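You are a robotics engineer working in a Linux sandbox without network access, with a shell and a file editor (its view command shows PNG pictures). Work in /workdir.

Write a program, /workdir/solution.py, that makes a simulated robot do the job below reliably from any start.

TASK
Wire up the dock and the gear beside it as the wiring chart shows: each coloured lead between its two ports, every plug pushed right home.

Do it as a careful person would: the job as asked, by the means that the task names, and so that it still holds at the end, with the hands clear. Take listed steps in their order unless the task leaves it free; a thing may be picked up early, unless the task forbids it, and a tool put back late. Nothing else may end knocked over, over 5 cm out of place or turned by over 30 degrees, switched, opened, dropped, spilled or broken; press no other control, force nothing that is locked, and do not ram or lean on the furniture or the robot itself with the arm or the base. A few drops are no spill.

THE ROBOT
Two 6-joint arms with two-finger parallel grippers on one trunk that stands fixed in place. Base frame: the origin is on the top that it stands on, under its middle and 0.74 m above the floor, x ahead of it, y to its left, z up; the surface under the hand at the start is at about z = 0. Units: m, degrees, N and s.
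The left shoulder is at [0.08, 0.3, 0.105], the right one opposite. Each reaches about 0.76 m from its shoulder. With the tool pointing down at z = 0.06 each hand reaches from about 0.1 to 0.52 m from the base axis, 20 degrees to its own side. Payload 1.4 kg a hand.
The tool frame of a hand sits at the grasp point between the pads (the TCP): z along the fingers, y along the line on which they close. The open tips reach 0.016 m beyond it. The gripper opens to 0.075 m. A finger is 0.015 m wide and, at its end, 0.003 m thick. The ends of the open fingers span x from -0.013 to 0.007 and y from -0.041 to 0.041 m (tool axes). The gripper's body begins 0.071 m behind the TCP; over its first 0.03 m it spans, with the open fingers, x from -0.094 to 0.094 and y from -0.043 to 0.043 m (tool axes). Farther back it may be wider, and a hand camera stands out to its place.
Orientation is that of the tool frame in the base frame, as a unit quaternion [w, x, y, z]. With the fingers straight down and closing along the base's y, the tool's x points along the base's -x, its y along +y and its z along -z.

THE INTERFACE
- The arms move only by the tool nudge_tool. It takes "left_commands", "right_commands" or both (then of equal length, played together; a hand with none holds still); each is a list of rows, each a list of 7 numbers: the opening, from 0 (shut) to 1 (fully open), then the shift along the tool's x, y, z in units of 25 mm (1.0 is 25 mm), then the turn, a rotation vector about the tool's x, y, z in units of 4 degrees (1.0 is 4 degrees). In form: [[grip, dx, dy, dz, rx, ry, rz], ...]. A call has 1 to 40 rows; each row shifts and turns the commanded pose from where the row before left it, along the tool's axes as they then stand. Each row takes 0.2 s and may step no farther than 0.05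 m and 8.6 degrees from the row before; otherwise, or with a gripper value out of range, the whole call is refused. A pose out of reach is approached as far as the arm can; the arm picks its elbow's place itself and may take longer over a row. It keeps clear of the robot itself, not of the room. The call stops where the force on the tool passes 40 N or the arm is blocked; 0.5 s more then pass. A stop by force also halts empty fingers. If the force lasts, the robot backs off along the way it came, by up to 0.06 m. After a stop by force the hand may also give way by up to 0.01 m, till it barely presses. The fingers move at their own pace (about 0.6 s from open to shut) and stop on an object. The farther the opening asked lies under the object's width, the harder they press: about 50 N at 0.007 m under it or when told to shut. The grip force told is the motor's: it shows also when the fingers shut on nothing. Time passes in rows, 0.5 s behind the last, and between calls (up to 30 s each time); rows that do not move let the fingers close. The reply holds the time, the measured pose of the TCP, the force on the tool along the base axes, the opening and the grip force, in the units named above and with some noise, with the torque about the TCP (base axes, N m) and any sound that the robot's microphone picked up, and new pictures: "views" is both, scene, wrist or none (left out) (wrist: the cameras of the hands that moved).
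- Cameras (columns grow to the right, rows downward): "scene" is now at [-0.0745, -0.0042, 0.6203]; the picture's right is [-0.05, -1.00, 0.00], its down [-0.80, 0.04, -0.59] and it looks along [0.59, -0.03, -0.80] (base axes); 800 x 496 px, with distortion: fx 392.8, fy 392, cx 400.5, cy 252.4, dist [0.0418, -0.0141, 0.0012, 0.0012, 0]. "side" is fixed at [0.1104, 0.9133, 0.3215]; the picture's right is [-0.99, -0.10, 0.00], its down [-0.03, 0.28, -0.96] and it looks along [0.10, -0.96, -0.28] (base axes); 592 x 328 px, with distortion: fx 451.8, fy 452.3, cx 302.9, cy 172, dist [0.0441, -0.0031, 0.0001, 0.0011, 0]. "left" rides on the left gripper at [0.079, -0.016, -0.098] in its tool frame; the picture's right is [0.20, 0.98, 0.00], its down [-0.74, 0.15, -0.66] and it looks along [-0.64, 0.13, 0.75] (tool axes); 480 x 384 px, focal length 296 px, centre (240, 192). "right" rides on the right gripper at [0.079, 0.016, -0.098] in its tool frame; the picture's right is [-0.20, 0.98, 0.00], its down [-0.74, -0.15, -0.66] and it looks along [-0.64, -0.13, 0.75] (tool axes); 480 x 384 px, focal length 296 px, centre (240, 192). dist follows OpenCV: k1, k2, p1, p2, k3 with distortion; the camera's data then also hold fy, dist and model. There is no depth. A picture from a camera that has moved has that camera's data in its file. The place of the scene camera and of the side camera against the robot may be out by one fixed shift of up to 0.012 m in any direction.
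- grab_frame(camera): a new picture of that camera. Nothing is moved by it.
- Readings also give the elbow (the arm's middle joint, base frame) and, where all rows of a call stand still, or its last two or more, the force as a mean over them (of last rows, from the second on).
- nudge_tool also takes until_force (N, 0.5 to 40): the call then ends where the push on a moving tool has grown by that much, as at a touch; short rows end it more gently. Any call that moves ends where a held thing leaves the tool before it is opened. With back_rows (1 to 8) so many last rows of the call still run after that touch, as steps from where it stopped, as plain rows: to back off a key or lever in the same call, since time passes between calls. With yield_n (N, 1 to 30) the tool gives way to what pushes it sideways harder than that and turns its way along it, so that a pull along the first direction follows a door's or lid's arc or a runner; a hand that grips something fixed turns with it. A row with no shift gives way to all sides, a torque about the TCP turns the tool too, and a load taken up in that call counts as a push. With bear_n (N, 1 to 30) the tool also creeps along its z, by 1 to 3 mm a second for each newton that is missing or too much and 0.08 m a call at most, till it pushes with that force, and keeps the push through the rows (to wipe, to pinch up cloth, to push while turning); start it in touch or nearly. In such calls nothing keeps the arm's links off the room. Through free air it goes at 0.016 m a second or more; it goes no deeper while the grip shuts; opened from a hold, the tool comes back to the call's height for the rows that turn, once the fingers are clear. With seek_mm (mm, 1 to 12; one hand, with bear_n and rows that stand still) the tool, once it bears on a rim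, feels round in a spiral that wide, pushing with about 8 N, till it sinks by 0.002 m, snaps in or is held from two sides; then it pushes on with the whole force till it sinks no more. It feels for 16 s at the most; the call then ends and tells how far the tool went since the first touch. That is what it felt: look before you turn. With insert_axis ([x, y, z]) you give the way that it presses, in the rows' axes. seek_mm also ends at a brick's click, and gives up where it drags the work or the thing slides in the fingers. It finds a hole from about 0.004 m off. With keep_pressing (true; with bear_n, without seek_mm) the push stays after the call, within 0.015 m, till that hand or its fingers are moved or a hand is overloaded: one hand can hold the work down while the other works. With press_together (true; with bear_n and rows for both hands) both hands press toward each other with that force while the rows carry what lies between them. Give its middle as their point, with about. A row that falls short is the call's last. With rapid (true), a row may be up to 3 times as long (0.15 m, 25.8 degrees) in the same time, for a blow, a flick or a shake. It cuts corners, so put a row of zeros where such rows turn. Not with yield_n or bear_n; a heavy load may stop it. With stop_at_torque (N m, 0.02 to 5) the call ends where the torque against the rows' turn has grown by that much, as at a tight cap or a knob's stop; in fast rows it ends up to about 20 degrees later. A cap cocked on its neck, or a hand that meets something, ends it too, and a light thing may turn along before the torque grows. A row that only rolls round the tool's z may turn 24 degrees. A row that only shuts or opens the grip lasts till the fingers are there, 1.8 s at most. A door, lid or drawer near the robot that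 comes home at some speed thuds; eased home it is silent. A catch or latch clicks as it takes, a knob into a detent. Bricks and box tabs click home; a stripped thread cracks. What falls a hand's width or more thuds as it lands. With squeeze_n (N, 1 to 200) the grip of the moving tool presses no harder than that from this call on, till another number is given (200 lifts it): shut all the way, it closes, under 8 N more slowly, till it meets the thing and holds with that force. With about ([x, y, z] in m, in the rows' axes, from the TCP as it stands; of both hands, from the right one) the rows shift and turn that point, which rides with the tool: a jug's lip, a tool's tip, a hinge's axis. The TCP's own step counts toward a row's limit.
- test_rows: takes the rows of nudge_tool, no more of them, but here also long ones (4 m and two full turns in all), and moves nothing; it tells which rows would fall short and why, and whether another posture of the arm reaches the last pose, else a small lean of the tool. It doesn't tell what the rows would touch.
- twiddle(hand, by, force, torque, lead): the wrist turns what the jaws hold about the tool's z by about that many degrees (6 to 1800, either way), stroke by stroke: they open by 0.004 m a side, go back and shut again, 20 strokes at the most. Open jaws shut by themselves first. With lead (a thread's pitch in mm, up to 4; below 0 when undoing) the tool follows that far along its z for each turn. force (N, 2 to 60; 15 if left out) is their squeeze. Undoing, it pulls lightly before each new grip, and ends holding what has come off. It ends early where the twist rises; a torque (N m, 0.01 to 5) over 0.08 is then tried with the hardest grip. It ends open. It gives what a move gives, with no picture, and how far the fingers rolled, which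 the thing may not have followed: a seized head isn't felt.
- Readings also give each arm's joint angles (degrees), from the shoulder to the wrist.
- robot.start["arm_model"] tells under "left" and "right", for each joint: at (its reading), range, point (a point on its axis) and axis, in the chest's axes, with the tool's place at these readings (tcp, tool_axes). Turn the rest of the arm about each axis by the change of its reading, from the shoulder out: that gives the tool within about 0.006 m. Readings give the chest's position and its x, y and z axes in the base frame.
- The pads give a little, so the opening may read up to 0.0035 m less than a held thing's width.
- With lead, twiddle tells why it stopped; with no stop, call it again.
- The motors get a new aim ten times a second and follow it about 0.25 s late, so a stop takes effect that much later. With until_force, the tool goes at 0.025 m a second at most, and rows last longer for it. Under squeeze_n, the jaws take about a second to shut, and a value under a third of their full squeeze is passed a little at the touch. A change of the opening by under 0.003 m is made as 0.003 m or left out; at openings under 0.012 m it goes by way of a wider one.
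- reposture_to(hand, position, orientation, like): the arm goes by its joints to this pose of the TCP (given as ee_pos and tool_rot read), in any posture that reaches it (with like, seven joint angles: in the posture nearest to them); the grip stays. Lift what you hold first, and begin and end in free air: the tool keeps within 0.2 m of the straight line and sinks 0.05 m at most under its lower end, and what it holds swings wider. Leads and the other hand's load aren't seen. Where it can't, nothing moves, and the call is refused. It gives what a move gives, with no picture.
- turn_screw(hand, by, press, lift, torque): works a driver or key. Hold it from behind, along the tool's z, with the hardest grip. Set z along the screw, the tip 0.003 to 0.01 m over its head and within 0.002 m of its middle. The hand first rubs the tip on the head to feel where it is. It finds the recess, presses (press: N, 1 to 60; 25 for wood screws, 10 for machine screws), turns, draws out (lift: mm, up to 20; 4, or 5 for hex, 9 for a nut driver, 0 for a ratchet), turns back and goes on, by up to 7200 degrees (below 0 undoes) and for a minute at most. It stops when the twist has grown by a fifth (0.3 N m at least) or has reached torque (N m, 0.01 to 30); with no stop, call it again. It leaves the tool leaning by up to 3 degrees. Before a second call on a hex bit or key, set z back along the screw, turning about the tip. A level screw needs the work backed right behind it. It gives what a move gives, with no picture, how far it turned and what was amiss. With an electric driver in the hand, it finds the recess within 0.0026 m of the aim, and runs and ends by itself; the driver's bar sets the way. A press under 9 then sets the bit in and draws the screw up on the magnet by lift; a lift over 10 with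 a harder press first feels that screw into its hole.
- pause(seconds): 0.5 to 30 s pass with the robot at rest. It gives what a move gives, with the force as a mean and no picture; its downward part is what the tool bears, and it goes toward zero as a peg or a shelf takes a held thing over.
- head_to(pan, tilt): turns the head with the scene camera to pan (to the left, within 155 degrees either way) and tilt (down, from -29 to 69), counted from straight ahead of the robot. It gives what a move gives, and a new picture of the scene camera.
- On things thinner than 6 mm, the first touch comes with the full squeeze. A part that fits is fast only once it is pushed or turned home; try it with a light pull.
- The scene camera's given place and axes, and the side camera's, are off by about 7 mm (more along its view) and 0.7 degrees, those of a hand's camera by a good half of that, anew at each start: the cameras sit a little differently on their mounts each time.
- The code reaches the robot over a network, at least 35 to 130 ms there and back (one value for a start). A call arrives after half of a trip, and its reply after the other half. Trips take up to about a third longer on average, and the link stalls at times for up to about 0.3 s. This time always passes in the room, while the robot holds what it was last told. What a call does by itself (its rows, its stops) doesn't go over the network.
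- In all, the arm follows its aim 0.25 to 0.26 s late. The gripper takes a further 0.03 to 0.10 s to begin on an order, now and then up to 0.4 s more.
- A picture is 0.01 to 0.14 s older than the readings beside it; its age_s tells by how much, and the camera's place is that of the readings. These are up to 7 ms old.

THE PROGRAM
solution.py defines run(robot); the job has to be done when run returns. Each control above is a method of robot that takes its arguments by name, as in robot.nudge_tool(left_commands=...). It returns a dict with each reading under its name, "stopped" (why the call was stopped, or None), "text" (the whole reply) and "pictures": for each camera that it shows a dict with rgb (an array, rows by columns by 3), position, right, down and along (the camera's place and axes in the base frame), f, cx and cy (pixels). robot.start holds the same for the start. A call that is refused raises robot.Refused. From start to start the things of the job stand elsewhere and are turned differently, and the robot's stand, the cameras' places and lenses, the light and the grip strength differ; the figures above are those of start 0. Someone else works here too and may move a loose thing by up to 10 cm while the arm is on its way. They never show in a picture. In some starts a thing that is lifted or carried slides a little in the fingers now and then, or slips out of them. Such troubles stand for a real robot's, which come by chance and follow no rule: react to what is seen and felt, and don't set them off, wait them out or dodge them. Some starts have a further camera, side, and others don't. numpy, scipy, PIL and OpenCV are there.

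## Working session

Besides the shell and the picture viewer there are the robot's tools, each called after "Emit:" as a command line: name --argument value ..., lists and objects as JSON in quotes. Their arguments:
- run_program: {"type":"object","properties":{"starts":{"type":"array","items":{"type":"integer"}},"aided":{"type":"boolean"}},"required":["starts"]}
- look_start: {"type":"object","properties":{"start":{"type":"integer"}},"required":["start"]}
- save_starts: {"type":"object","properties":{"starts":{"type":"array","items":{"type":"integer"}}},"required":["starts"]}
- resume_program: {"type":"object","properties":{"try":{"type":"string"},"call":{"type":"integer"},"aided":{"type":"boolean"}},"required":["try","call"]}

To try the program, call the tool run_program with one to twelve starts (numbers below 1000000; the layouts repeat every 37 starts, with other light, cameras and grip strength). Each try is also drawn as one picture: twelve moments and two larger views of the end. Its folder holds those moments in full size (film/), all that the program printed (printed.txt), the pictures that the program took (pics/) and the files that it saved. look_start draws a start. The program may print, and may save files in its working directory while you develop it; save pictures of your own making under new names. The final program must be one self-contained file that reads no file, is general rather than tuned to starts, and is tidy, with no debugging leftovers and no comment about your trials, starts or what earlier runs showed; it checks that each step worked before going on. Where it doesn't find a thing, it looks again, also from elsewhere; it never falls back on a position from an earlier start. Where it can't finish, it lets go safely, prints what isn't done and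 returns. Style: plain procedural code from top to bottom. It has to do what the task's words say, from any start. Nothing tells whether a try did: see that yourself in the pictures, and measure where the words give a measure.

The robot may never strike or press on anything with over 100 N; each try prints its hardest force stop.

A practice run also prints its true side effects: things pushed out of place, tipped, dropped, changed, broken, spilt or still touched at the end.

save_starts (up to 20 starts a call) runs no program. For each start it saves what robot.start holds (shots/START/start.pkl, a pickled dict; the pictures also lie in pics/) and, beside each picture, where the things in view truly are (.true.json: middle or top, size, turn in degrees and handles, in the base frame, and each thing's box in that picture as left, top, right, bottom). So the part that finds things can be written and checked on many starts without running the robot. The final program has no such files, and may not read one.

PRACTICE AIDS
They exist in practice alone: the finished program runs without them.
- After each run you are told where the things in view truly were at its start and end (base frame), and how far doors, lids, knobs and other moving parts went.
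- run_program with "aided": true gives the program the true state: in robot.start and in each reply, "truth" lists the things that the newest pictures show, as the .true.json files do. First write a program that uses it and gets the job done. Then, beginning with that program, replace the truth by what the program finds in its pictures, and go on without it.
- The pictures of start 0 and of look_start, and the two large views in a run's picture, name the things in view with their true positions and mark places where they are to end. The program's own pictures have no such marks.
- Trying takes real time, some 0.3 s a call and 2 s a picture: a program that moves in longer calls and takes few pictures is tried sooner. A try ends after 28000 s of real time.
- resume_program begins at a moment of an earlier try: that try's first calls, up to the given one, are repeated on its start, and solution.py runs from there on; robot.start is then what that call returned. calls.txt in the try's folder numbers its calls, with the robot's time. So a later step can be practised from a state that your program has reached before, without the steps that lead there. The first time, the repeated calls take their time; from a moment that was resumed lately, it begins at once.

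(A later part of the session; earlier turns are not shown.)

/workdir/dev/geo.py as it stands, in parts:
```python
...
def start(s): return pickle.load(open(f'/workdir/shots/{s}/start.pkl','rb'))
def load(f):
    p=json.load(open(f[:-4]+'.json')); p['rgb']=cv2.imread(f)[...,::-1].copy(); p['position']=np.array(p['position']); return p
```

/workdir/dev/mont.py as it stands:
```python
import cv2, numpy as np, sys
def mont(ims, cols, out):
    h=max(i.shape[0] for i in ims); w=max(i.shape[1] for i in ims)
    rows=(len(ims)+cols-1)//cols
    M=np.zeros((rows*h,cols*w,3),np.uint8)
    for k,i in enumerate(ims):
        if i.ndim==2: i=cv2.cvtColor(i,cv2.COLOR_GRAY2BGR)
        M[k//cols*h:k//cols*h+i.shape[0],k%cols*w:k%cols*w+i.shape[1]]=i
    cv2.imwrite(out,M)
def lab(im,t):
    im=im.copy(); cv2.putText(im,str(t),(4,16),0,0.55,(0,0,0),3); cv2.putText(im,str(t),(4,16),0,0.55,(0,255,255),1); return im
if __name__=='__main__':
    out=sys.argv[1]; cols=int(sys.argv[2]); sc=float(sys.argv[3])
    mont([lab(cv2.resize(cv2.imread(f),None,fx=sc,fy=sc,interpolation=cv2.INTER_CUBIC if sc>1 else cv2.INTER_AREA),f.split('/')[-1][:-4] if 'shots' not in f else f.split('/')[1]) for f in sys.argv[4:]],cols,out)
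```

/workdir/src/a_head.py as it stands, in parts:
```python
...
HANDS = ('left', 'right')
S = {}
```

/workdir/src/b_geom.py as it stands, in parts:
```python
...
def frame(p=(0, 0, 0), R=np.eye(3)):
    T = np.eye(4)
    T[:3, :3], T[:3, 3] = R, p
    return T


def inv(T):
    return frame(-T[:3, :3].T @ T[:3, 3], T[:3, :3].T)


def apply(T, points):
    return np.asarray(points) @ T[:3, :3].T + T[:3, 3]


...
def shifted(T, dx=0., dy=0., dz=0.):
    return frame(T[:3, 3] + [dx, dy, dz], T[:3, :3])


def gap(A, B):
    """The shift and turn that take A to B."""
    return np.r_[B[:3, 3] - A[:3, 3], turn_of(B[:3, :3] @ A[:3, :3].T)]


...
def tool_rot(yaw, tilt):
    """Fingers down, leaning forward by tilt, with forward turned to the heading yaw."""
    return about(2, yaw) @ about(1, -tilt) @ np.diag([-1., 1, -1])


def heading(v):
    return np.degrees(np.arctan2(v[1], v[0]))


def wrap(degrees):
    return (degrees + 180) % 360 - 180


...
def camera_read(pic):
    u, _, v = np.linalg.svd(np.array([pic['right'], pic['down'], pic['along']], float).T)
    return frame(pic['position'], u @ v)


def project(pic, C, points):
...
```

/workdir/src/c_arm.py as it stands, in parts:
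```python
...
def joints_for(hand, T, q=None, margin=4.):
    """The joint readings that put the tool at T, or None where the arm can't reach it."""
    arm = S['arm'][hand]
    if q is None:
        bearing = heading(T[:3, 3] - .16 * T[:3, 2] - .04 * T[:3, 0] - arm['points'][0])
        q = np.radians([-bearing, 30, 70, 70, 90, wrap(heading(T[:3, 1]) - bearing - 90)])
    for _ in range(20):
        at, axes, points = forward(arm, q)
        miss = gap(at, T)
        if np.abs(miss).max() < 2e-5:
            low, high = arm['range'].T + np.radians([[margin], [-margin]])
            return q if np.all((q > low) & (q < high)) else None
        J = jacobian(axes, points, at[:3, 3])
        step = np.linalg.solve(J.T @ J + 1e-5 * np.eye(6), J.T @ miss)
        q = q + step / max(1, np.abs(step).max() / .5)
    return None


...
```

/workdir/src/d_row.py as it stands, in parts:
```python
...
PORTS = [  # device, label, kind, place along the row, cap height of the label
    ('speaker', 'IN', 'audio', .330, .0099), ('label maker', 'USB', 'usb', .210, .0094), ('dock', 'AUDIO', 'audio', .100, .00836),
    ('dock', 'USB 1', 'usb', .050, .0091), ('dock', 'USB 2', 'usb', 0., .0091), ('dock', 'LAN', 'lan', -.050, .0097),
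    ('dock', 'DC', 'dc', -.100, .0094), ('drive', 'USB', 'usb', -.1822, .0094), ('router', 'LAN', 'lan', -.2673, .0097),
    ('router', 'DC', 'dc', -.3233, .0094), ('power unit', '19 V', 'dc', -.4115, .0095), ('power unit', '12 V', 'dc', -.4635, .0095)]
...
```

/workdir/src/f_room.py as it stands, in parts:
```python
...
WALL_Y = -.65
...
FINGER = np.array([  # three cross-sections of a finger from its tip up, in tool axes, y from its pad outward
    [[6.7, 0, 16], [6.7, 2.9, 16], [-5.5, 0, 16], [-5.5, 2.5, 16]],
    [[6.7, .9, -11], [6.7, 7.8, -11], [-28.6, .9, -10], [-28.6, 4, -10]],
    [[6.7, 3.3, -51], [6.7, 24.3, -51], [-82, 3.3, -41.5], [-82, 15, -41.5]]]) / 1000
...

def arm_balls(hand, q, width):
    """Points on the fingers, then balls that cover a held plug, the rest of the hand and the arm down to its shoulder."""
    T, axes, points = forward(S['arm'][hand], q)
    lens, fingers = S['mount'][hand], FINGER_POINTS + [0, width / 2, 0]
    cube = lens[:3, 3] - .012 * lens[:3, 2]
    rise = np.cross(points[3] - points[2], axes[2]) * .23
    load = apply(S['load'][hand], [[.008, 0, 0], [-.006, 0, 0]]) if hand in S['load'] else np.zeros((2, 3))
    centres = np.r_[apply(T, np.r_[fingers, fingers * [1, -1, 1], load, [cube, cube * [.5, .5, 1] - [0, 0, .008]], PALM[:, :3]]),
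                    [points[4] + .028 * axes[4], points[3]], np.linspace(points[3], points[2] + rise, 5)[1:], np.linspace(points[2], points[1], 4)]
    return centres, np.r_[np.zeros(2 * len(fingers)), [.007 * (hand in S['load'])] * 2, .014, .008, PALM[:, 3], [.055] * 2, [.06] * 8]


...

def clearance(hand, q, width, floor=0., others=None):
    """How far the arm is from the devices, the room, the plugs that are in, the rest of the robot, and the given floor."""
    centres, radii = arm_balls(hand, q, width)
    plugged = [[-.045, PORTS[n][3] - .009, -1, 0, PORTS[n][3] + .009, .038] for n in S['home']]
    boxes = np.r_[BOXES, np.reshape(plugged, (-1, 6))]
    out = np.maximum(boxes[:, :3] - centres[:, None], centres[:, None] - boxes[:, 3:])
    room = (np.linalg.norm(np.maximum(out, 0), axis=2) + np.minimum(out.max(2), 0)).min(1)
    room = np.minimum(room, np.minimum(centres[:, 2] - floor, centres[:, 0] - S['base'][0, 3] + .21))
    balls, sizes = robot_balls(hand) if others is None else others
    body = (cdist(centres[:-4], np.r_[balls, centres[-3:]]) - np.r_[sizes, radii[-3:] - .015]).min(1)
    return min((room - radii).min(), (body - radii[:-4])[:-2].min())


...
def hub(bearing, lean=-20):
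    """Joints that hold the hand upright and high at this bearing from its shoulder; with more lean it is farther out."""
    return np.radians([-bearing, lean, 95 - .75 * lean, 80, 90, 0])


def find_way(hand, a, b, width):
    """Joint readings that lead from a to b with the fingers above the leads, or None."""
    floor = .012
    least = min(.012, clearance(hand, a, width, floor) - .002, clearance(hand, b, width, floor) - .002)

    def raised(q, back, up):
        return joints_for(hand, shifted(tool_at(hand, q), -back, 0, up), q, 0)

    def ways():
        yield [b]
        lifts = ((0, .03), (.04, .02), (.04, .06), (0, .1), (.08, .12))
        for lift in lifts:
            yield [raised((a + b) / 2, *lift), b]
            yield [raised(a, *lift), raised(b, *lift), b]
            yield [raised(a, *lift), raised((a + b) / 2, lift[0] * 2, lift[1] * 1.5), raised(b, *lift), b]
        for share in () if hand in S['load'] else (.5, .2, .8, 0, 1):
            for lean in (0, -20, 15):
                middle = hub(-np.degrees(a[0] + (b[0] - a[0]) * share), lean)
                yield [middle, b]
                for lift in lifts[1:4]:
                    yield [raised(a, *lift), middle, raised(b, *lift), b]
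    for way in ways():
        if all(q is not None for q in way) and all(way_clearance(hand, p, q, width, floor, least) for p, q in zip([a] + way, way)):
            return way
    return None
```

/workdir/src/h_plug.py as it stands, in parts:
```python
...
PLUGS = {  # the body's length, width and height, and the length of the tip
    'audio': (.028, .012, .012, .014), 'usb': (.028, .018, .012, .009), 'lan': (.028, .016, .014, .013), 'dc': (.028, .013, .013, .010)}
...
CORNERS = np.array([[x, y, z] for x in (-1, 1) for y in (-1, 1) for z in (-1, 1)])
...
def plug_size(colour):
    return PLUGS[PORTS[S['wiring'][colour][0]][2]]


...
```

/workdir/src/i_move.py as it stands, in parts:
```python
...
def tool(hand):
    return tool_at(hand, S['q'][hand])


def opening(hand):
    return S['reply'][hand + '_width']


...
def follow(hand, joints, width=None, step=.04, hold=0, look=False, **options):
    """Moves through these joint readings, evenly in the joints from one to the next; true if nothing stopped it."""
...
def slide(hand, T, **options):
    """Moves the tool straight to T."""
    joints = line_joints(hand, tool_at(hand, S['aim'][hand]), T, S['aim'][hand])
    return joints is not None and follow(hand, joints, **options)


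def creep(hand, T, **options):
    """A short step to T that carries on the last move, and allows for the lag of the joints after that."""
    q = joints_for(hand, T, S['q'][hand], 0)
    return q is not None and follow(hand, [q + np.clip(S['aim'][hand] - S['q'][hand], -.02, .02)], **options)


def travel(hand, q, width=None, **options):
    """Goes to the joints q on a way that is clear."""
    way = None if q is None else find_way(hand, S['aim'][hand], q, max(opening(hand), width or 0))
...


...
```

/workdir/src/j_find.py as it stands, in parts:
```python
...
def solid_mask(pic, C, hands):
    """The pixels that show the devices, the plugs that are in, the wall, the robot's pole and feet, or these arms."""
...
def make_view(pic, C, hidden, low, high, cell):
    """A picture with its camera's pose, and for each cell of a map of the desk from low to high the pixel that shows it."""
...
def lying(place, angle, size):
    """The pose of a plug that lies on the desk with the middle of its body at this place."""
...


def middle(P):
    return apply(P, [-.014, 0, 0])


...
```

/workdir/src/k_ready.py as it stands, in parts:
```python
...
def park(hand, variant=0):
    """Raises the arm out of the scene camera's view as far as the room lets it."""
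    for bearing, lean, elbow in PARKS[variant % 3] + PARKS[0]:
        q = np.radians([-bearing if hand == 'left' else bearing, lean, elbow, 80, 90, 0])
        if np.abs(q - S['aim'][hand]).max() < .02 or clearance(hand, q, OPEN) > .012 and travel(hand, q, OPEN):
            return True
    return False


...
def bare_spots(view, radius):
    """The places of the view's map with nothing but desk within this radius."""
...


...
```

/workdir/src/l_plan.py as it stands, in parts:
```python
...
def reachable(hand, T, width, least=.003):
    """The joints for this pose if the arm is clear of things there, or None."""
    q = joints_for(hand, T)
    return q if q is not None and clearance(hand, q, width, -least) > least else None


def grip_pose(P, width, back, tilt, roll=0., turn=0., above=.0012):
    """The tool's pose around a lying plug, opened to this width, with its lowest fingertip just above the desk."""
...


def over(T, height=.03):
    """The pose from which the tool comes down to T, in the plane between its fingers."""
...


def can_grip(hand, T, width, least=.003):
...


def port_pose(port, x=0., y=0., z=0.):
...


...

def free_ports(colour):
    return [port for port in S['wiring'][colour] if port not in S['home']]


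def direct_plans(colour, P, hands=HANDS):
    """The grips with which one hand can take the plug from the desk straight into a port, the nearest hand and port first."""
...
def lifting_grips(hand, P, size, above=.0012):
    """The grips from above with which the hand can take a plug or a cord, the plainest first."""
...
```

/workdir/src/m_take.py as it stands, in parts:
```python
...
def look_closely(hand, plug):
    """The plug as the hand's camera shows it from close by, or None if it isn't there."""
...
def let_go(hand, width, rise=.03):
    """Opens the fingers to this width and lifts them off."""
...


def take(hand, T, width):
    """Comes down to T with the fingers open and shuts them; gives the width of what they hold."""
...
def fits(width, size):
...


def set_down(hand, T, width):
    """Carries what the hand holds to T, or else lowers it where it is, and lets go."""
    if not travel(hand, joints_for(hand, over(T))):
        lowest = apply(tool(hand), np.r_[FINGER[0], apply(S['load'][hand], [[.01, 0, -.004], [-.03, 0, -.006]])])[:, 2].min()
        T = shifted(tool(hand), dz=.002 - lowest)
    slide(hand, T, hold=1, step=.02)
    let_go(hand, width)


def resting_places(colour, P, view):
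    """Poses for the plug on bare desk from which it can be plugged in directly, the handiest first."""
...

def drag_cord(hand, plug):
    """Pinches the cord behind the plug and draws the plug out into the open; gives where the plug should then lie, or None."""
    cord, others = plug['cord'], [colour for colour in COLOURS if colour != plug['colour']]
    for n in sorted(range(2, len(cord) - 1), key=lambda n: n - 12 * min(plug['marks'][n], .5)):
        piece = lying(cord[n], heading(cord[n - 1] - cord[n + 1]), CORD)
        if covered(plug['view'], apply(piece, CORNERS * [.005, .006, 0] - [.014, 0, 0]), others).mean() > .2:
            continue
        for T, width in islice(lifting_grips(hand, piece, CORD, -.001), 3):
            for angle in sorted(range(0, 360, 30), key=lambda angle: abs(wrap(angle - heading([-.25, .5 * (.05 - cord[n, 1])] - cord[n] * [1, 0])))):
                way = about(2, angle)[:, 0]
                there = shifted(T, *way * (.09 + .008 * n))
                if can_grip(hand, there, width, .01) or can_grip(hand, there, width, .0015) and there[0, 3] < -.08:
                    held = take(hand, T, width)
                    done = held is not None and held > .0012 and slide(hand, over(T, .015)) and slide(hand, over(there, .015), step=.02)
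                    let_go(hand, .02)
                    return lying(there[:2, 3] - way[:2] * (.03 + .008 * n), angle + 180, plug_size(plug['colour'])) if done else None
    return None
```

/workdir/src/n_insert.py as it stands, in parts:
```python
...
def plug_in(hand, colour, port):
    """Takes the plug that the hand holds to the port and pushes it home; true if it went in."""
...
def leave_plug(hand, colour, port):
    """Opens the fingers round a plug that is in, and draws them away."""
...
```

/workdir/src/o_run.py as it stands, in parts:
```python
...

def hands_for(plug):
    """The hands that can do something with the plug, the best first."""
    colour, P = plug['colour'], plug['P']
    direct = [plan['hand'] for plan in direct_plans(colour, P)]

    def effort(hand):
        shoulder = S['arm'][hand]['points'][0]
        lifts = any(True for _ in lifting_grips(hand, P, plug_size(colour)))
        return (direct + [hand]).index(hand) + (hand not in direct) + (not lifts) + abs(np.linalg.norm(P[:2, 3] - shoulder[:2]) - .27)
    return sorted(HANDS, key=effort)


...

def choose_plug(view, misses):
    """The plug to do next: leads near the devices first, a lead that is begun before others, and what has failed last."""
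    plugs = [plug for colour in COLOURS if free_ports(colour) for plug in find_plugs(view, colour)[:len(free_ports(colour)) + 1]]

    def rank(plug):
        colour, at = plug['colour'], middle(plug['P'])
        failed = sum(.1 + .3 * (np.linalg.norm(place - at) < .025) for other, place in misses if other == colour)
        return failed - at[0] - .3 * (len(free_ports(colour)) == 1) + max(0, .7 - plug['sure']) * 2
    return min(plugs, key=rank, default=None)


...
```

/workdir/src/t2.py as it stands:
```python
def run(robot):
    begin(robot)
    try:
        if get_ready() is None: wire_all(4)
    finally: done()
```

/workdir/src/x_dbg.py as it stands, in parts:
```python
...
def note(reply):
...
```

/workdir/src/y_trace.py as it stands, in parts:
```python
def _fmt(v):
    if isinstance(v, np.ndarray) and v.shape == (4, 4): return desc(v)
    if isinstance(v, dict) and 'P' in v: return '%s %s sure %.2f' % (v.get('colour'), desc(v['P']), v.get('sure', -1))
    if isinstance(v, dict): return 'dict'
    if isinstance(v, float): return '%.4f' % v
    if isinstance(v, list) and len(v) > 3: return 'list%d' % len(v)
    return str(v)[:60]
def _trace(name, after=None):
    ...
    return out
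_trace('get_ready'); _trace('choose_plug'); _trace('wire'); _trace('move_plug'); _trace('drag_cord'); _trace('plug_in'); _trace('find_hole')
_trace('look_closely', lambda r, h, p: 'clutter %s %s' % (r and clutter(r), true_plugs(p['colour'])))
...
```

Emit:
run_program --starts '[23]' --aided true

```text
start 23: the program ran to its end; ended at 183 s after 101 calls; force stops 0; side effects: none; picture: runs/020_start23/film.png
truly, at the start (base frame, m): green lead middle [0.336, 0.243, 0.003]; green plug middle [0.341, 0.392, 0.006], turned -12.0 degrees; green plug middle [0.39, 0.374, 0.006], turned -12.0 degrees; blue lead middle [0.272, 0.312, 0.003]; blue plug middle [0.245, 0.456, 0.006], turned 1.0 degrees; blue plug middle [0.297, 0.449, 0.006], turned 1.0 degrees; red lead middle [0.382, -0.161, 0.003]; red plug middle [0.351, -0.018, 0.006], turned 2.0 degrees; red plug middle [0.403, -0.024, 0.006], turned 2.0 degrees; yellow lead middle [0.208, -0.02, 0.003]; yellow plug middle [0.26, 0.119, 0.007], turned -31.0 degrees; yellow plug middle [0.301, 0.086, 0.007], turned -31.0 degrees; black lead middle [0.246, -0.404, 0.004]; black plug middle [0.247, -0.257, 0.007], turned -10.0 degrees; black plug middle [0.295, -0.274, 0.007], turned -11.0 degrees; purple lead middle [0.317, -0.33, 0.003]
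truly, at the end (base frame, m): green lead middle [0.337, 0.263, 0.005]; green plug middle [0.348, 0.394, 0.006], turned -21.0 degrees; green plug middle [0.34, 0.407, 0.017], turned -12.0 degrees; blue lead middle [0.271, 0.312, 0.003]; blue plug middle [0.245, 0.456, 0.006], turned 1.0 degrees; blue plug middle [0.297, 0.449, 0.006], turned 1.0 degrees; red lead middle [0.384, -0.161, 0.003]; red plug middle [0.351, -0.018, 0.006], turned 2.0 degrees; red plug middle [0.403, -0.024, 0.006], turned 2.0 degrees; yellow lead middle [0.242, -0.073, 0.006]; yellow plug middle [0.353, -0.205, 0.02], turned -134.0 degrees; yellow plug middle [0.301, 0.084, 0.007], turned -20.0 degrees; black lead middle [0.247, -0.404, 0.004]; black plug middle [0.247, -0.257, 0.007], turned -10.0 degrees; black plug middle [0.296, -0.275, 0.007], turned -8.0 degrees; purple lead middle [0.294, -0.327, 0.005]
```

```bash
cd /workdir; cat runs/020_start23/dbg.txt | cut -c1-220
```

```text
56 get_ready -> None  t 91 cpu 3.3
57 choose_plug dict [] -> red [-72.8 -74.7   6. ] yaw 92.0 pitch 0.0 roll 0.0 sure 0.98  t 92 
58 look_closely right red [-72.8 -74.7   6. ] yaw 92.0 pitch 0.0 roll 0.0 sure 0.98 -> red [-68.9 -72.6   6. ] yaw 92.6 pitch 0.0 roll 0.0 sure 1.16 clutter 0 [([-124, -83, 6], 92.0, 90), ([-72, -90, 6], 92.0, 90)] t 97 
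58 move_plug right red [-68.9 -72.6   6. ] yaw 92.6 pitch 0.0 roll 0.0 sure 1.16 dict -> None  t 97 cpu 3.2
58 drag_cord right red [-68.9 -72.6   6. ] yaw 92.6 pitch 0.0 roll 0.0 sure 1.16 -> None  t 97 
58 wire red [-72.8 -74.7   6. ] yaw 92.0 pitch 0.0 roll 0.0 sure 0.98 dict -> False  t 97 cpu 5.1
61 choose_plug dict [('red', array([-0.0723, -0.0887,  0.006 ]))] -> green [-78.2 318.    6. ] yaw 76.7 pitch 0.0 roll 0.0 sure 0.89  t 109 
63 look_closely left green [-78.2 318.    6. ] yaw 76.7 pitch 0.0 roll 0.0 sure 0.89 -> green [-79.  320.6   6. ] yaw 79.2 pitch 0.0 roll 0.0 sure 1.09 clutter 0 [([-126, 327, 6], 78.0, 90), ([-77, 308, 6], 78.0, 90)] t 
67 take left 0.0230 -> 0.0108 off [ 0.5  0.5 -1. ] F [ 0. -1.  4.] t 122 
69 measure_load left green -> True tilt 46.9 tcp in plug [-32.7   0.4  10.8] t 126 
69 plug_in left green 0 -> False  t 126 
73 wire green [-78.2 318.    6. ] yaw 76.7 pitch 0.0 roll 0.0 sure 0.89 dict -> False  t 131 
76 choose_plug dict [('red', array([-0.0723, -0.0887,  0.006 ])), ('green', arra -> purple [ -88.1 -252.1    6.5] yaw 73.2 pitch 0.0 roll 0.0 sure 0.94  t 138 
78 look_closely right purple [ -88.1 -252.1    6.5] yaw 73.2 pitch 0.0 roll 0.0 sure 0.94 -> purple [ -83.1 -252.7    6.5] yaw 72.6 pitch 0.0 roll 0.0 sure 1.14 clutter 0 [] t 146 
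82 take right 0.0240 -> 0.0119 off [1.2 0.1 0.2] F [-1. -1.  3.] t 152 
84 measure_load right purple -> True tilt 50.8 tcp in plug [-28.8   0.2   9.9] t 156 
84 plug_in right purple 9 -> False  t 156 
88 wire purple [ -88.1 -252.1    6.5] yaw 73.2 pitch 0.0 roll 0.0 sure 0.94 dict -> False  t 160 
90 choose_plug dict [('red', array([-0.0723, -0.0887,  0.006 ])), ('green', arra -> yellow [-209.3   65.1    7. ] yaw 61.7 pitch 0.0 roll 0.0 sure 0.75  t 164 
91 look_closely right yellow [-209.3   65.1    7. ] yaw 61.7 pitch 0.0 roll 0.0 sure 0.75 -> yellow [-204.    67.6    7. ] yaw 59.4 pitch 0.0 roll 0.0 sure 1.11 clutter 0 [([-212, 56, 7], 59.0, 90), ([-172, 22, 7], 59.0,
95 take right 0.0270 -> 0.0150 off [0.4 1.3 1.5] F [-1. -2.  6.] t 174 
97 measure_load right yellow -> True tilt 51.5 tcp in plug [-28.8  -0.1  10.2] t 178 
97 plug_in right yellow 8 -> False  t 178 
101 wire yellow [-209.3   65.1    7. ] yaw 61.7 pitch 0.0 roll 0.0 sure 0.75 dict -> False  t 183 
```

View /workdir/runs/020_start23/film.png

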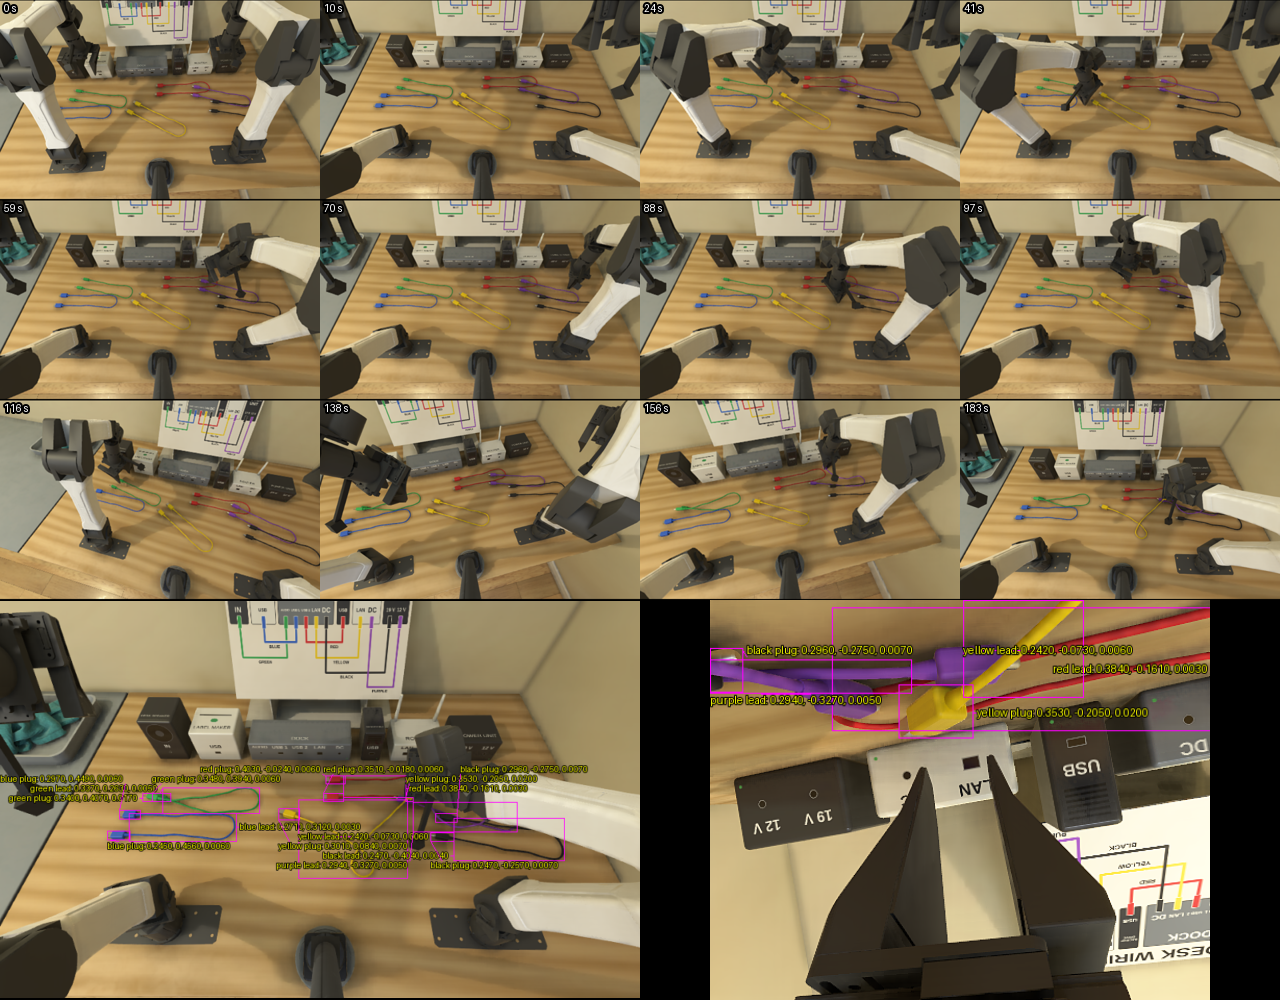

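```bash
cd /workdir; cat > dev/rl.py <<'EOF'
import glob,pickle,cv2,numpy as np,sys,os
sys.path.insert(0,'/workdir/dev')
from mont import *
def rundir(n):
    n=str(n)
    return f"/workdir/runs/{int(n.split('_')[0]):03d}_start{n.split('_')[1]}" if '_' in n else sorted(glob.glob(f'/workdir/runs/{int(n):03d}_*'))[0]
def loadrun(n):
    d=rundir(n); D=pickle.load(open(d+'/log.pkl','rb')); log=D['log']
    for cam in ('left','right','scene','side'):
        fs=sorted(glob.glob(f'{d}/pics/*_{cam}.png'),key=lambda f:int(os.path.basename(f).split('_')[0])); rs=[r for r in log if cam in r['pictures']]
        for r,f in zip(rs[::-1],fs[::-1]): r['pictures'][cam]['file']=f
    log=[dict(pictures={})]*D['S'].get('call0',0)+log
    return log,D['S']
def pic(r,cam=None):
    cam=cam or [c for c in r['pictures']][0]
    p=dict(r['pictures'][cam]); p['rgb']=cv2.imread(p['file'])[...,::-1].copy(); return p
def up(p): return np.ascontiguousarray(p['rgb'][...,::-1] if 'dist' in p else p['rgb'][::-1,::-1,::-1])
def lib():
    return ''.join(open(f).read() for f in sorted(glob.glob('/workdir/src/[a-w]_*.py')))
if __name__=='__main__':
    # run cols scale [crop=x0,y0,x1,y1] idx...
    log,_=loadrun(sys.argv[1]); cols=int(sys.argv[2]); sc=float(sys.argv[3]); a=sys.argv[4:]; crop=None
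    if a[0].startswith('crop='): crop=list(map(int,a[0][5:].split(','))); a=a[1:]
    idx=[]
    for t in a: idx+=list(range(int(t.split('-')[0]),int(t.split('-')[-1])+1))
    ims=[]
    for i in idx:
        if i>=len(log): continue
        for c in log[i]['pictures']:
            im=up(pic(log[i],c))
            if crop and c in('left','right'): im=im[crop[1]:crop[3],crop[0]:crop[2]]
            k=sc*.6 if c=='scene' and len(idx)>4 and any(cc!='scene' for j in idx if j<len(log) for cc in log[j]['pictures']) else sc
            ims.append(lab(cv2.resize(im,None,fx=k,fy=k,interpolation=cv2.INTER_CUBIC if k>1 else cv2.INTER_AREA),f'{i} {c[0]}'))
    mont(ims,cols,'/workdir/v/a.png'); print(len(ims))
EOF
cat > dev/st.py <<'EOF'
import sys; sys.path.insert(0,'/workdir/dev')
from rl import *
exec(lib())
import time
np.set_printoptions(precision=4, suppress=True, linewidth=170)
_C={}
def state(run,i):
    """S as it was just after call i"""
    if run not in _C: _C.clear(); _C[run]=loadrun(run)
    log,S0=_C[run]; r=log[i]
    S.clear(); S.update(S0); S.update(pickle.loads(r['state'])); S['pic']={}
    S['fixes']={h:f[:r['nfix'][h]] for h,f in S0['fixes'].items()}
    r=dict(r); r['pictures']={c:pic(log[i],c) for c in r['pictures']}; note(r); return log
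def scene_view():
    p=S['pic']['scene']; C=S['base']@camera_read(p)
    return make_view(p, C, solid_mask(p, C, HANDS), (S['base'][0, 3] + .04, WALL_Y), (.1, .65), .002)
def desc(P):
    R = P[:3, :3]; return '%s yaw %.1f pitch %.1f roll %.1f' % ((P[:3, 3] * 1000).round(1), heading(R[:, 0]), np.degrees(np.arcsin(R[2, 0])), np.degrees(np.arcsin(R[2, 1])))
def draw_plug(im,p,C,P,size,col=(0,255,255),k=1):
    c=project(p,C,apply(P,CORNERS*np.array(size[:3])/2-[size[0]/2,0,0])); f=lambda q:tuple(np.int32(((q if 'dist' in p else np.array([479,383])-q)+.5)*k*16))
    for i in range(8):
        for j in (1,2,4):
            if i&j==0: cv2.line(im,f(c[i]),f(c[i|j]),col,1,cv2.LINE_AA,4)
    t=project(p,C,apply(P,[[0,0,0],[size[3],0,0]])); cv2.line(im,f(t[0]),f(t[1]),col,1,cv2.LINE_AA,4)
EOF
cat > /tmp/a.py <<'EOF'
exec(open('/workdir/dev/st.py').read())
state(20,57); v=scene_view(); state(20,58)
P=lying([-.0683,-.0866],92.6,PLUGS['usb'])
for h in HANDS:
    print(h,len(list(lifting_grips(h,P,PLUGS['usb']))))
    T=grip_pose(P,.029,.014,5); q=joints_for(h,T); print(q is not None and (np.degrees(q), clearance(h,q,.029,-.1)))
print(len(bare_spots(v,.022)))
for g in islice(resting_places('red',P,v),10): print(desc(g))
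EOF
python3 /tmp/a.py
```

```text
left 0
False
right 2
False
54816
[-95.8 -33.3   6. ] yaw 50.0 pitch 0.0 roll 0.0
[-92.1 -38.1   6. ] yaw 25.0 pitch 0.0 roll 0.0
[-90.8 -44.    6. ] yaw 0.0 pitch 0.0 roll 0.0
[-85.8   0.7   6. ] yaw 50.0 pitch 0.0 roll 0.0
[-82.1  -4.1   6. ] yaw 25.0 pitch 0.0 roll 0.0
[-80.8 -10.    6. ] yaw 0.0 pitch 0.0 roll 0.0
[-121.8   -9.3    6. ] yaw 50.0 pitch 0.0 roll 0.0
[-118.1  -14.1    6. ] yaw 25.0 pitch 0.0 roll 0.0
[-116.8  -20.     6. ] yaw 0.0 pitch 0.0 roll 0.0
[-141.8  -39.3    6. ] yaw 50.0 pitch 0.0 roll 0.0
```

```bash
cd /workdir; cat > /tmp/a.py <<'EOF'
exec(open('/workdir/dev/st.py').read())
state(20,58)
P=lying([-.0683,-.0866],92.6,PLUGS['usb'])
for h in HANDS:
    print(S['arm'][h]['points'][0])
    for tilt in (-20,5,25,45):
        T=grip_pose(P,.029,.014,tilt); q=joints_for(h,T,margin=-90); print(h,tilt,q is not None and (np.degrees(q).round(), clearance(h,q,.029,-.1)))
h='right'
for r in (.1,.15,.2,.25,.3,.35,.4,.45,.5,.55,.6):
    line='%.2f '%r
    for tilt in (0,10,20,30,45):
        T=frame(S['arm'][h]['points'][0]*[1,1,0]+[r,0,.017],tool_rot(0,tilt)); q=joints_for(h,T,margin=-90); line+='%-22s'%(np.degrees(q[1:4]).round().astype(int) if q is not None else None)
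    print(line)
EOF
python3 /tmp/a.py
```

```text
[-0.404   0.2315  0.0611]
left -20 (array([ 34.,  30.,  97.,  39.,  74., 132.]), np.float64(-0.04293848262729389))
left 5 (array([ 41.,  43.,  69.,  70.,  94., 138.]), np.float64(-0.08125337412883266))
left 25 (array([ 46.,  68.,  23., 107., 106., 145.]), np.float64(-0.0968540415120585))
left 45 False
[-0.4253 -0.3631  0.0628]
right -20 False
right 5 False
right 25 False
right 45 False
0.10 [-25 149  60]         [-39 154  58]         [-54 158  59]         [-70 162  62]         [-98 166  71]         
0.15 [-12 141  55]         [-23 147  50]         [-36 154  46]         [-50 160  43]         [-76 169  46]         
0.20 [  0 131  53]         [-10 139  45]         [-21 147  38]         [-32 155  31]         [-51 167  22]         
0.25 [ 10 119  54]         [  1 129  44]         [ -8 138  34]         [-17 147  24]         [-30 161   7]         
0.30 [ 20 106  57]         [ 11 117  45]         [  3 127  33]         [ -5 138  21]         [-14 153   0]         
0.35 [30 91 62]            [ 21 104  49]         [ 13 115  35]         [  6 127  21]         [ -2 143  -2]         
0.40 [42 73 69]            [32 88 54]            [ 23 102  38]         [ 16 115  23]         [  9 132  -2]         
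0.45 [57 46 81]            [44 69 61]            [34 86 44]            [ 26 101  27]         [ 18 119   1]         
0.50 None                  [61 38 75]            [46 66 52]            [37 84 33]            [ 28 106   5]         
0.55 None                  None                  [65 29 69]            [49 63 42]            [37 90 12]            
0.60 None                  None                  None                  None                  [49 70 20]            
```

```bash
cd /workdir; cat > /tmp/a.py <<'EOF'
exec(open('/workdir/dev/st.py').read())
state(20,58)
h='right'; arm=S['arm'][h]
print(np.degrees(arm['at']),arm['points']-arm['points'][0],arm['axes'],arm['tool'][:3,3]-arm['points'][0])
for d in (0,.02,.04,.06,.08):
  P=lying([-.0683-d,-.0866],92.6,PLUGS['usb']); line=''
  for tilt in (-20,5,25,45):
        T=grip_pose(P,.029,.014,tilt); q=joints_for(h,T,margin=-90); line+='%-30s'%(np.degrees(q).round().astype(int) if q is not None else None)
  print(d,line)
EOF
python3 /tmp/a.py
```

```text
[-0.3657 24.6052 72.8283 85.2347 86.91   -0.481 ] [[ 0.      0.      0.    ]
 [ 0.0195  0.      0.0411]
 [ 0.1278 -0.0001  0.2819]
 [ 0.3783  0.0016  0.3114]
 [ 0.4192  0.0022  0.2382]
 [ 0.3803  0.0024  0.2021]] [[-0.0116 -0.004   0.9999]
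 [-0.0075  1.      0.0039]
 [-0.0075  1.      0.0039]
 [-0.0075  1.      0.0039]
 [-0.9998 -0.0074 -0.0182]
 [ 0.018   0.0138 -0.9997]] [0.3405 0.0044 0.0716]
0 None                          None                          None                          None                          
0.02 None                          None                          None                          None                          
0.04 None                          None                          None                          None                          
0.06 None                          None                          None                          None                          
0.08 None                          None                          None                          None                          
```

```bash
cd /workdir; python3 - <<'EOF'
import pickle,numpy as np
np.set_printoptions(precision=3,suppress=True,linewidth=170)
s=pickle.load(open('shots/0/start.pkl','rb'))
for h in ('left','right'):
    m=s['arm_model'][h]; print(h,np.array(m['axis']).round(1).tolist(),m['range'],m['at'])
EOF
```

```text
left [[0.0, 0.0, -1.0], [0.0, 1.0, 0.0], [0.0, 0.0, 0.0], [0.0, 1.0, 0.0], [0.0, 1.0, 0.0], [1.0, -0.0, 0.0], [-0.0, 0.0, 1.0]] [[-148.0, 173.0], [-88.0, 118.0], [0.0, 0.0], [2.0, 175.0], [-88.0, 88.0], [2.0, 178.0], [-118.0, 118.0]] [0.29, 24.66, 0.0, 75.26, 79.55, 89.47, 0.8]
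right [[0.0, 0.0, 1.0], [-0.0, 1.0, 0.0], [0.0, 0.0, 0.0], [-0.0, 1.0, 0.0], [-0.0, 1.0, 0.0], [-1.0, -0.0, -0.0], [0.0, 0.0, -1.0]] [[-148.0, 173.0], [-88.0, 118.0], [0.0, 0.0], [2.0, 175.0], [-88.0, 88.0], [2.0, 178.0], [-118.0, 118.0]] [0.19, 24.8, 0.0, 72.89, 81.8, 89.56, 0.73]
```

```bash
cd /workdir; python3 - <<'EOF'
def sub(f,a,b,n=1):
    s=open(f).read(); assert a in s,(f,a); open(f,'w').write(s.replace(a,b))
sub('src/c_arm.py',"""        q = np.radians([-bearing, 30, 70, 70, 90, wrap(heading(T[:3, 1]) - bearing - 90)])""",
"""        side = 1 if hand == 'left' else -1
        q = np.radians([-side * bearing, 30, 80, 60, 90, side * wrap(heading(T[:3, 1]) - bearing - 90)])""")
s=open('src/f_room.py').read(); a=s.index('def hub'); b=s.index('def find_way'); s=s[:a]+s[b:]
s=s.replace("middle = hub(-np.degrees(a[0] + (b[0] - a[0]) * share), lean)","middle = np.r_[a[0] + (b[0] - a[0]) * share, np.radians([lean, 95 - .75 * lean, 80, 90, 0])]")
s=s.replace("def clearance(hand, q, width, floor=0., others=None):","def clearance(hand, q, width, floor=0., others=None, loaded=True):")
s=s.replace("    centres, radii = arm_balls(hand, q, width)\n    plugged","    centres, radii = arm_balls(hand, q, width, loaded)\n    plugged")
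s=s.replace("def arm_balls(hand, q, width):","def arm_balls(hand, q, width, loaded=True):")
s=s.replace("""    load = apply(S['load'][hand], [[.008, 0, 0], [-.006, 0, 0]]) if hand in S['load'] else np.zeros((2, 3))""","""    load = apply(S['load'][hand], [[.008, 0, 0], [-.006, 0, 0]]) if loaded and hand in S['load'] else np.zeros((0, 3))""")
s=s.replace("[.007 * (hand in S['load'])] * 2,","[.007] * len(load),")
open('src/f_room.py','w').write(s)
sub('src/k_ready.py',"np.radians([-bearing if hand == 'left' else bearing, lean, elbow, 80, 90, 0])","np.radians([-bearing, lean, elbow, 80, 90, 0])")
sub('src/l_plan.py',"clearance(hand, q, width, -least) > least","clearance(hand, q, width, -least - .002, loaded=False) > least")
EOF
python3 dev/plan1.py
```

```text
0 10 1.3  green(-121,271,122)['l0'] green(-73,292,122)['l0'] red(-63,-48,113)['l0', 'r0'] red(-11,-34,113)NONE []
1 10 1.0  green(-210,263,100)[2] green(-157,266,100)[2] blue(-111,256,103)[3] blue(-59,261,103)['l0'] black(-165,-356,89)['r0'] black(-113,-363,90)['r0'] []
2 10 0.8  green(-128,403,109)[2] green(-77,413,109)['l0'] blue(-281,335,86)['l0'] []
3 10 0.8  green(-85,194,118)[2] green(-35,213,118)['l12', 'r-23'] red(-15,-21,103)['l23', 'r23'] yellow(-266,-66,70)['l0', 'r0'] []
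4 10 0.6  green(-134,390,109)[2] green(-82,399,109)['l0'] blue(-231,297,83)[3] []
5 10 1.0  green(-27,433,87)['l-11'] green(23,422,87)['l-22'] blue(-264,250,86)[3] blue(-213,239,86)[3] []
6 10 0.8  green(-82,274,114)['l0'] green(-31,288,114)['l-12'] []
7 10 0.6  green(-95,231,92)[2] green(-42,226,92)['l-12', 'r-12'] black(-349,-179,121)['r-12'] black(-299,-163,117)['l-12', 'r0'] []
8 10 0.6  yellow(-282,-20,62)['l0', 'r0'] purple(-33,-201,86)['r12'] []
9 10 0.8  green(-110,267,103)['l0', 'r-33'] green(-57,272,103)['l0'] blue(-176,471,55)[3] red(-73,61,119)[4] []
10 10 0.6  blue(-332,329,94)['l0'] blue(-280,325,94)[3] red(-59,-54,112)['l0', 'r0'] black(-294,-243,87)['l0', 'r0'] []
11 10 0.7  green(-268,253,84)['l0'] green(-216,241,84)[2] blue(-122,429,65)[3] []
12 10 1.1  green(-13,412,89)['l0'] green(38,403,89)['l0'] black(-320,-174,57)['r0'] []
13 10 0.9  green(-27,273,60)['l-23'] blue(-326,255,93)['l0'] blue(-274,251,93)[3] red(-148,-41,107)[7] red(-96,-34,107)[7] []
14 10 0.7  black(-330,-189,86)['r0'] black(-279,-201,86)['r0'] []
15 10 1.0  green(-83,293,120)['l0', 'r-33'] green(-34,313,120)['l0'] blue(-65,383,90)['l0'] black(-309,-181,82)['l-12', 'r0'] []
16 10 0.7  green(-113,395,115)[2] green(-63,410,115)['l-12'] blue(-342,261,103)['l0'] []
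17 10 0.6  green(-102,200,82)[2] green(-52,185,82)[2] blue(-50,296,91)['l0'] red(-36,23,84)['l0', 'r-12'] black(-246,-298,53)['r0'] []
18 10 0.8  blue(-326,322,83)['l0'] red(-29,59,115)['l12', 'r-12'] black(-349,-194,79)['r12'] []
19 10 0.7  purple(-18,-305,116)['r-12'] []
20 10 0.8  green(-148,255,66)[2] green(-111,218,61)[2] yellow(-264,-37,88)['l0', 'r0'] purple(-139,-305,107)['r0'] purple(-87,-297,107)['r0'] []
21 10 1.7  green(-143,481,177)['l0', 'r33'] green(-151,539,139)['l0'] red(-121,-108,115)['r0'] red(-70,-92,115)['r0'] black(-318,-210,70)['r0'] black(-272,-235,70)['r0'] []
22 10 0.9  blue(-322,311,71)['l0', 'r23'] black(-327,-228,64)['r0'] []
23 10 0.4  []
24 10 0.4  blue(-253,342,63)[3] blue(-209,311,63)[3] []
25 10 0.5  green(-113,346,105)[2] green(-61,351,105)['l0'] []
26 10 0.8  green(-40,322,65)['l0', 'r-12'] red(-76,8,121)[4] red(-28,29,121)['l12', 'r0'] black(-308,-153,66)['r12'] []
27 10 0.6  green(-137,243,107)[2] green(-84,251,107)['l0', 'r-32'] blue(-316,243,86)['l0'] blue(-265,231,86)[3] red(-62,-63,120)['l0', 'r0'] []
28 10 0.7  green(-43,306,89)['l-12'] blue(-301,250,112)[3] red(-94,-18,89)[7] red(-42,-26,89)['l0', 'r-23'] []
29 10 1.0  green(-31,372,122)['l-12'] green(13,415,129)['l-12'] blue(-299,232,128)[3] []
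30 10 0.4  blue(-385,216,79)['l0', 'r0'] []
31 10 0.7  green(10,411,79)['l-23'] blue(-204,424,64)[3] black(-304,-249,90)['l-12', 'r0'] []
32 10 0.6  blue(-304,243,95)['l0'] yellow(-151,61,120)['l0', 'r-23'] []
33 10 1.1  green(-48,425,100)['l0', 'r-33'] green(4,426,100)['l0'] yellow(-269,-30,63)['l0', 'r0'] black(-319,-147,64)['r-12'] []
34 10 1.1  green(-4,393,71)['l-12'] blue(-112,449,114)[3] red(-72,41,128)['l0', 'r0'] red(-26,67,128)['l23', 'r-12'] black(-96,-373,101)['r0'] black(-43,-371,101)['r0'] []
35 10 0.4  black(-362,-162,65)['l0', 'r0'] []
36 10 1.0  green(-23,418,88)['l0'] green(28,408,87)['l-12'] blue(-49,315,91)['l0'] black(-300,-195,88)['l-23', 'r0'] []
```

```bash
cd /workdir; python3 - <<'EOF'
def sub(f,a,b,n=1):
    s=open(f).read(); assert a in s,(f,a); open(f,'w').write(s.replace(a,b))
s=open('src/m_take.py').read(); a=s.index('def set_down'); b=s.index('def drag_cord')
s=s[:a]+'''def bare_places(colour, view, near):
    """Bare spots of the desk within the reach of the lead's cord, from the nearest on."""
    spots = bare_spots(view, .022)
    spots = spots[(spots[:, 0] < -.08) & (spots[:, 0] > -.33) & (spots[:, 1] < .5)]
    for port in set(S['wiring'][colour]) & set(S['home']):
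        spots = spots[np.linalg.norm(spots - [-.04, PORTS[port][3]], axis=1) < .28]
    while len(spots):
        spot = spots[np.argmin(np.linalg.norm(spots - near[:2], axis=1))]
        spots = spots[np.linalg.norm(spots - spot, axis=1) > .03]
        yield spot


def put_away(hand, colour, view):
    """Lays down whatever the hand still holds, on a bare spot if it can get to one."""
    ends = np.r_[FINGER[0], apply(S['load'][hand], [[.012, 0, -.003], [0, 0, -.007], [-.028, 0, -.007]])]
    R = tool_rot(heading(tool(hand)[:, 1]) - 90, 38)
    for spot in islice(bare_places(colour, view, tool(hand)[:3, 3]), 20):
        T = frame([*spot, .002 - (ends @ R[2]).min()], R)
        if can_grip(hand, T, .025) and travel(hand, joints_for(hand, over(T))):
            slide(hand, T, step=.02)
            break
    else:
        slide(hand, shifted(tool(hand), dz=.012 - apply(tool(hand), ends)[:, 2].min()), step=.02)
    let_go(hand, .028)


def carry(hand, P, T, width, goal):
    """Grips the plug at T and sets it on the desk at goal, still held; true if that worked."""
    held, there = take(hand, T, width), goal @ inv(P) @ T
    if held is not None and held > .008:
        S['load'][hand] = inv(T) @ P
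        if slide(hand, over(T, .025)) and travel(hand, joints_for(hand, over(there, .025))):
            return slide(hand, there, hold=1, step=.02) and opening(hand) > .008
        slide(hand, shifted(tool(hand), dz=T[2, 3] + .002 - tool(hand)[2, 3]))
    return False


def regrip_plan(hand, plug, view):
    """A grip from above, a better pose for the plug on the desk, and the direct plan from there; None if there are none."""
    colour, P, size = plug['colour'], plug['P'], plug_size(plug['colour'])
    grips = [(T, width) for T, width in islice(lifting_grips(hand, P, size), 8) if T[:3, 1] @ P[:3, 1] > 0]
    if grips and any(serves(hand, port) for port in free_ports(colour)):
        for spot in [middle(P)] * int(P[0, 3] < -.06) + list(islice(bare_places(colour, view, middle(P)), 25)):
            for angle in sorted(range(-90, 91, 18), key=lambda angle: abs(wrap(angle - heading(P[:, 0])))):
                goal = lying(spot, angle, size)
                for plan in direct_plans(colour, goal, [hand]):
                    for T, width in grips:
                        if can_grip(hand, goal @ inv(P) @ T, width):
                            return T, width, goal, plan
    return None


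def take_in_two_grips(hand, plug, T, width, goal, plan):
    """Moves the plug to goal, and changes the grip there with the fingers loosely round it, since its cord would swing it back."""
    if not carry(hand, plug['P'], T, width, goal):
        return None
    follow(hand, [], opening(hand) + .004, hold=2)
    slide(hand, shifted(plan['T'], dz=.0005), hold=2)
    creep(hand, plan['T'], hold=1)
    follow(hand, [], 0, hold=3)
    return opening(hand)


def pass_on(hand, plug, view):
    """Lays the plug nearer to its port, where a hand that serves this port can take it; gives its new pose, or None."""
    colour, P, size = plug['colour'], plug['P'], plug_size(plug['colour'])
    grips = list(islice(lifting_grips(hand, P, size), 6))
    front = np.array([-.17, min([PORTS[port][3] for port in free_ports(colour)], key=lambda y: abs(y - P[1, 3]))])
    for spot in islice(bare_places(colour, view, front), 80 if grips else 0):
        for angle in sorted(range(-90, 91, 30), key=abs):
            goal = lying(spot, angle, size)
            for T, width in grips:
                if can_grip(hand, goal @ inv(P) @ T, width) and any(direct_plans(colour, goal)):
                    done = carry(hand, P, T, width, goal)
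                    let_go(hand, width)
                    return goal if done else None
    return None


'''+s[b:]
open('src/m_take.py','w').write(s)
sub('src/l_plan.py',"def free_ports(colour):",'''def serves(hand, port):
    return any(reachable(hand, port_pose(port, -.035, 0, .011) @ frame(R=tool_rot(0, tilt)), .02) is not None for tilt in (47, 32))


def free_ports(colour):''')
s=open('src/o_run.py').read(); a=s.index('def hands_for'); b=s.index('def choose_plug')
s=s[:a]+'''def best_hand(plug):
    """The hand that can plug it in directly, or else after a change of grip, or else one that can at least move it."""
    colour, P = plug['colour'], plug['P']

    def effort(hand):
        grips = list(islice(lifting_grips(hand, P, plug_size(colour)), 8))
        ahead = any(T[:3, 1] @ P[:3, 1] > 0 for T, _ in grips) and any(serves(hand, port) for port in free_ports(colour))
        return (not grips) + (not ahead) + abs(np.linalg.norm((P[:3, 3] - S['arm'][hand]['points'][0])[:2]) - .27)
    return next((plan['hand'] for plan in direct_plans(colour, P)), None) or min(HANDS, key=effort)


def wire(plug, view):
    """Gets one plug into a free port of its lead, after moving it to a handier place if need be; true if it went in."""
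    colour, size = plug['colour'], plug_size(plug['colour'])
    for _ in range(4):
        hand = best_hand(plug)
        park(HANDS[hand == 'left'])
        plug = look_closely(hand, plug)
        if plug is None:
            return False
        P, plan = plug['P'], next(direct_plans(colour, plug['P'], [hand]), None)
        steps = None if plan else regrip_plan(hand, plug, view)
        if plan:
            held = take(hand, plan['T'], plan['width'])
        elif steps:
            held, (P, plan) = take_in_two_grips(hand, plug, *steps), steps[2:]
        else:
            P = pass_on(hand, plug, view)
            P = drag_cord(hand, plug) if P is None else P
            plug = plug if P is None else dict(plug, P=P)
            continue
        if not fits(held, size[1]):
            let_go(hand, plan['width'])
            plug = dict(plug, P=P)
            continue
        S['load'][hand] = inv(plan['T']) @ P
        slide(hand, over(plan['T'], .04))
        if plug_in(hand, colour, plan['port']):
            leave_plug(hand, colour, plan['port'])
            return True
        put_away(hand, colour, view)
        return False
    return False


'''+s[b:]
open('src/o_run.py','w').write(s)
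sub('src/y_trace.py',"_trace('move_plug');","_trace('pass_on'); _trace('carry'); _trace('take_in_two_grips',lambda r,h,p,T,w,g,pl:desc(g)+' off %s'%(gap(pl['T'],tool(h))[:3]*1000).round(1)); _trace('put_away');")
sub('src/y_trace.py',"    if isinstance(v, list) and len(v) > 3: return","    if isinstance(v, list): return")
EOF
./mk t2.py
```

```text
(no output)
```

Emit:
run_program --starts '[23]' --aided true

```text
start 23: the program ran to its end; ended at 395 s after 314 calls; force stops 2, the hardest at 40 N; side effects: none; picture: runs/021_start23/film.png
truly, at the start (base frame, m): green lead middle [0.336, 0.243, 0.003]; green plug middle [0.341, 0.392, 0.006], turned -12.0 degrees; green plug middle [0.39, 0.374, 0.006], turned -12.0 degrees; blue lead middle [0.272, 0.312, 0.003]; blue plug middle [0.245, 0.456, 0.006], turned 1.0 degrees; blue plug middle [0.297, 0.449, 0.006], turned 1.0 degrees; red lead middle [0.382, -0.161, 0.003]; red plug middle [0.351, -0.018, 0.006], turned 2.0 degrees; red plug middle [0.403, -0.024, 0.006], turned 2.0 degrees; yellow lead middle [0.208, -0.02, 0.003]; yellow plug middle [0.26, 0.119, 0.007], turned -31.0 degrees; yellow plug middle [0.301, 0.086, 0.007], turned -31.0 degrees; black lead middle [0.246, -0.404, 0.004]; black plug middle [0.247, -0.257, 0.007], turned -10.0 degrees; black plug middle [0.295, -0.274, 0.007], turned -11.0 degrees; purple lead middle [0.317, -0.33, 0.003]
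truly, at the end (base frame, m): green lead middle [0.346, 0.27, 0.003]; green plug middle [0.31, 0.403, 0.006], turned -5.0 degrees; green plug middle [0.389, 0.412, 0.006], turned -38.0 degrees; blue lead middle [0.238, 0.279, 0.003]; blue plug middle [0.245, 0.454, 0.006], turned -8.0 degrees; blue plug middle [0.405, 0.278, 0.006], turned -81.0 degrees; red lead middle [0.341, -0.077, 0.012]; red plug middle [0.455, 0.065, 0.03], turned -90.0 degrees; red plug middle [0.455, -0.117, 0.03], turned -90.0 degrees; yellow lead middle [0.208, -0.02, 0.003]; yellow plug middle [0.26, 0.119, 0.007], turned -31.0 degrees; yellow plug middle [0.301, 0.086, 0.007], turned -31.0 degrees; black lead middle [0.244, -0.402, 0.004]; black plug middle [0.247, -0.257, 0.007], turned -10.0 degrees; black plug middle [0.271, -0.269, 0.007], turned 0.0 degrees; purple lead middle [0.288, -0.301, 0.003]
```

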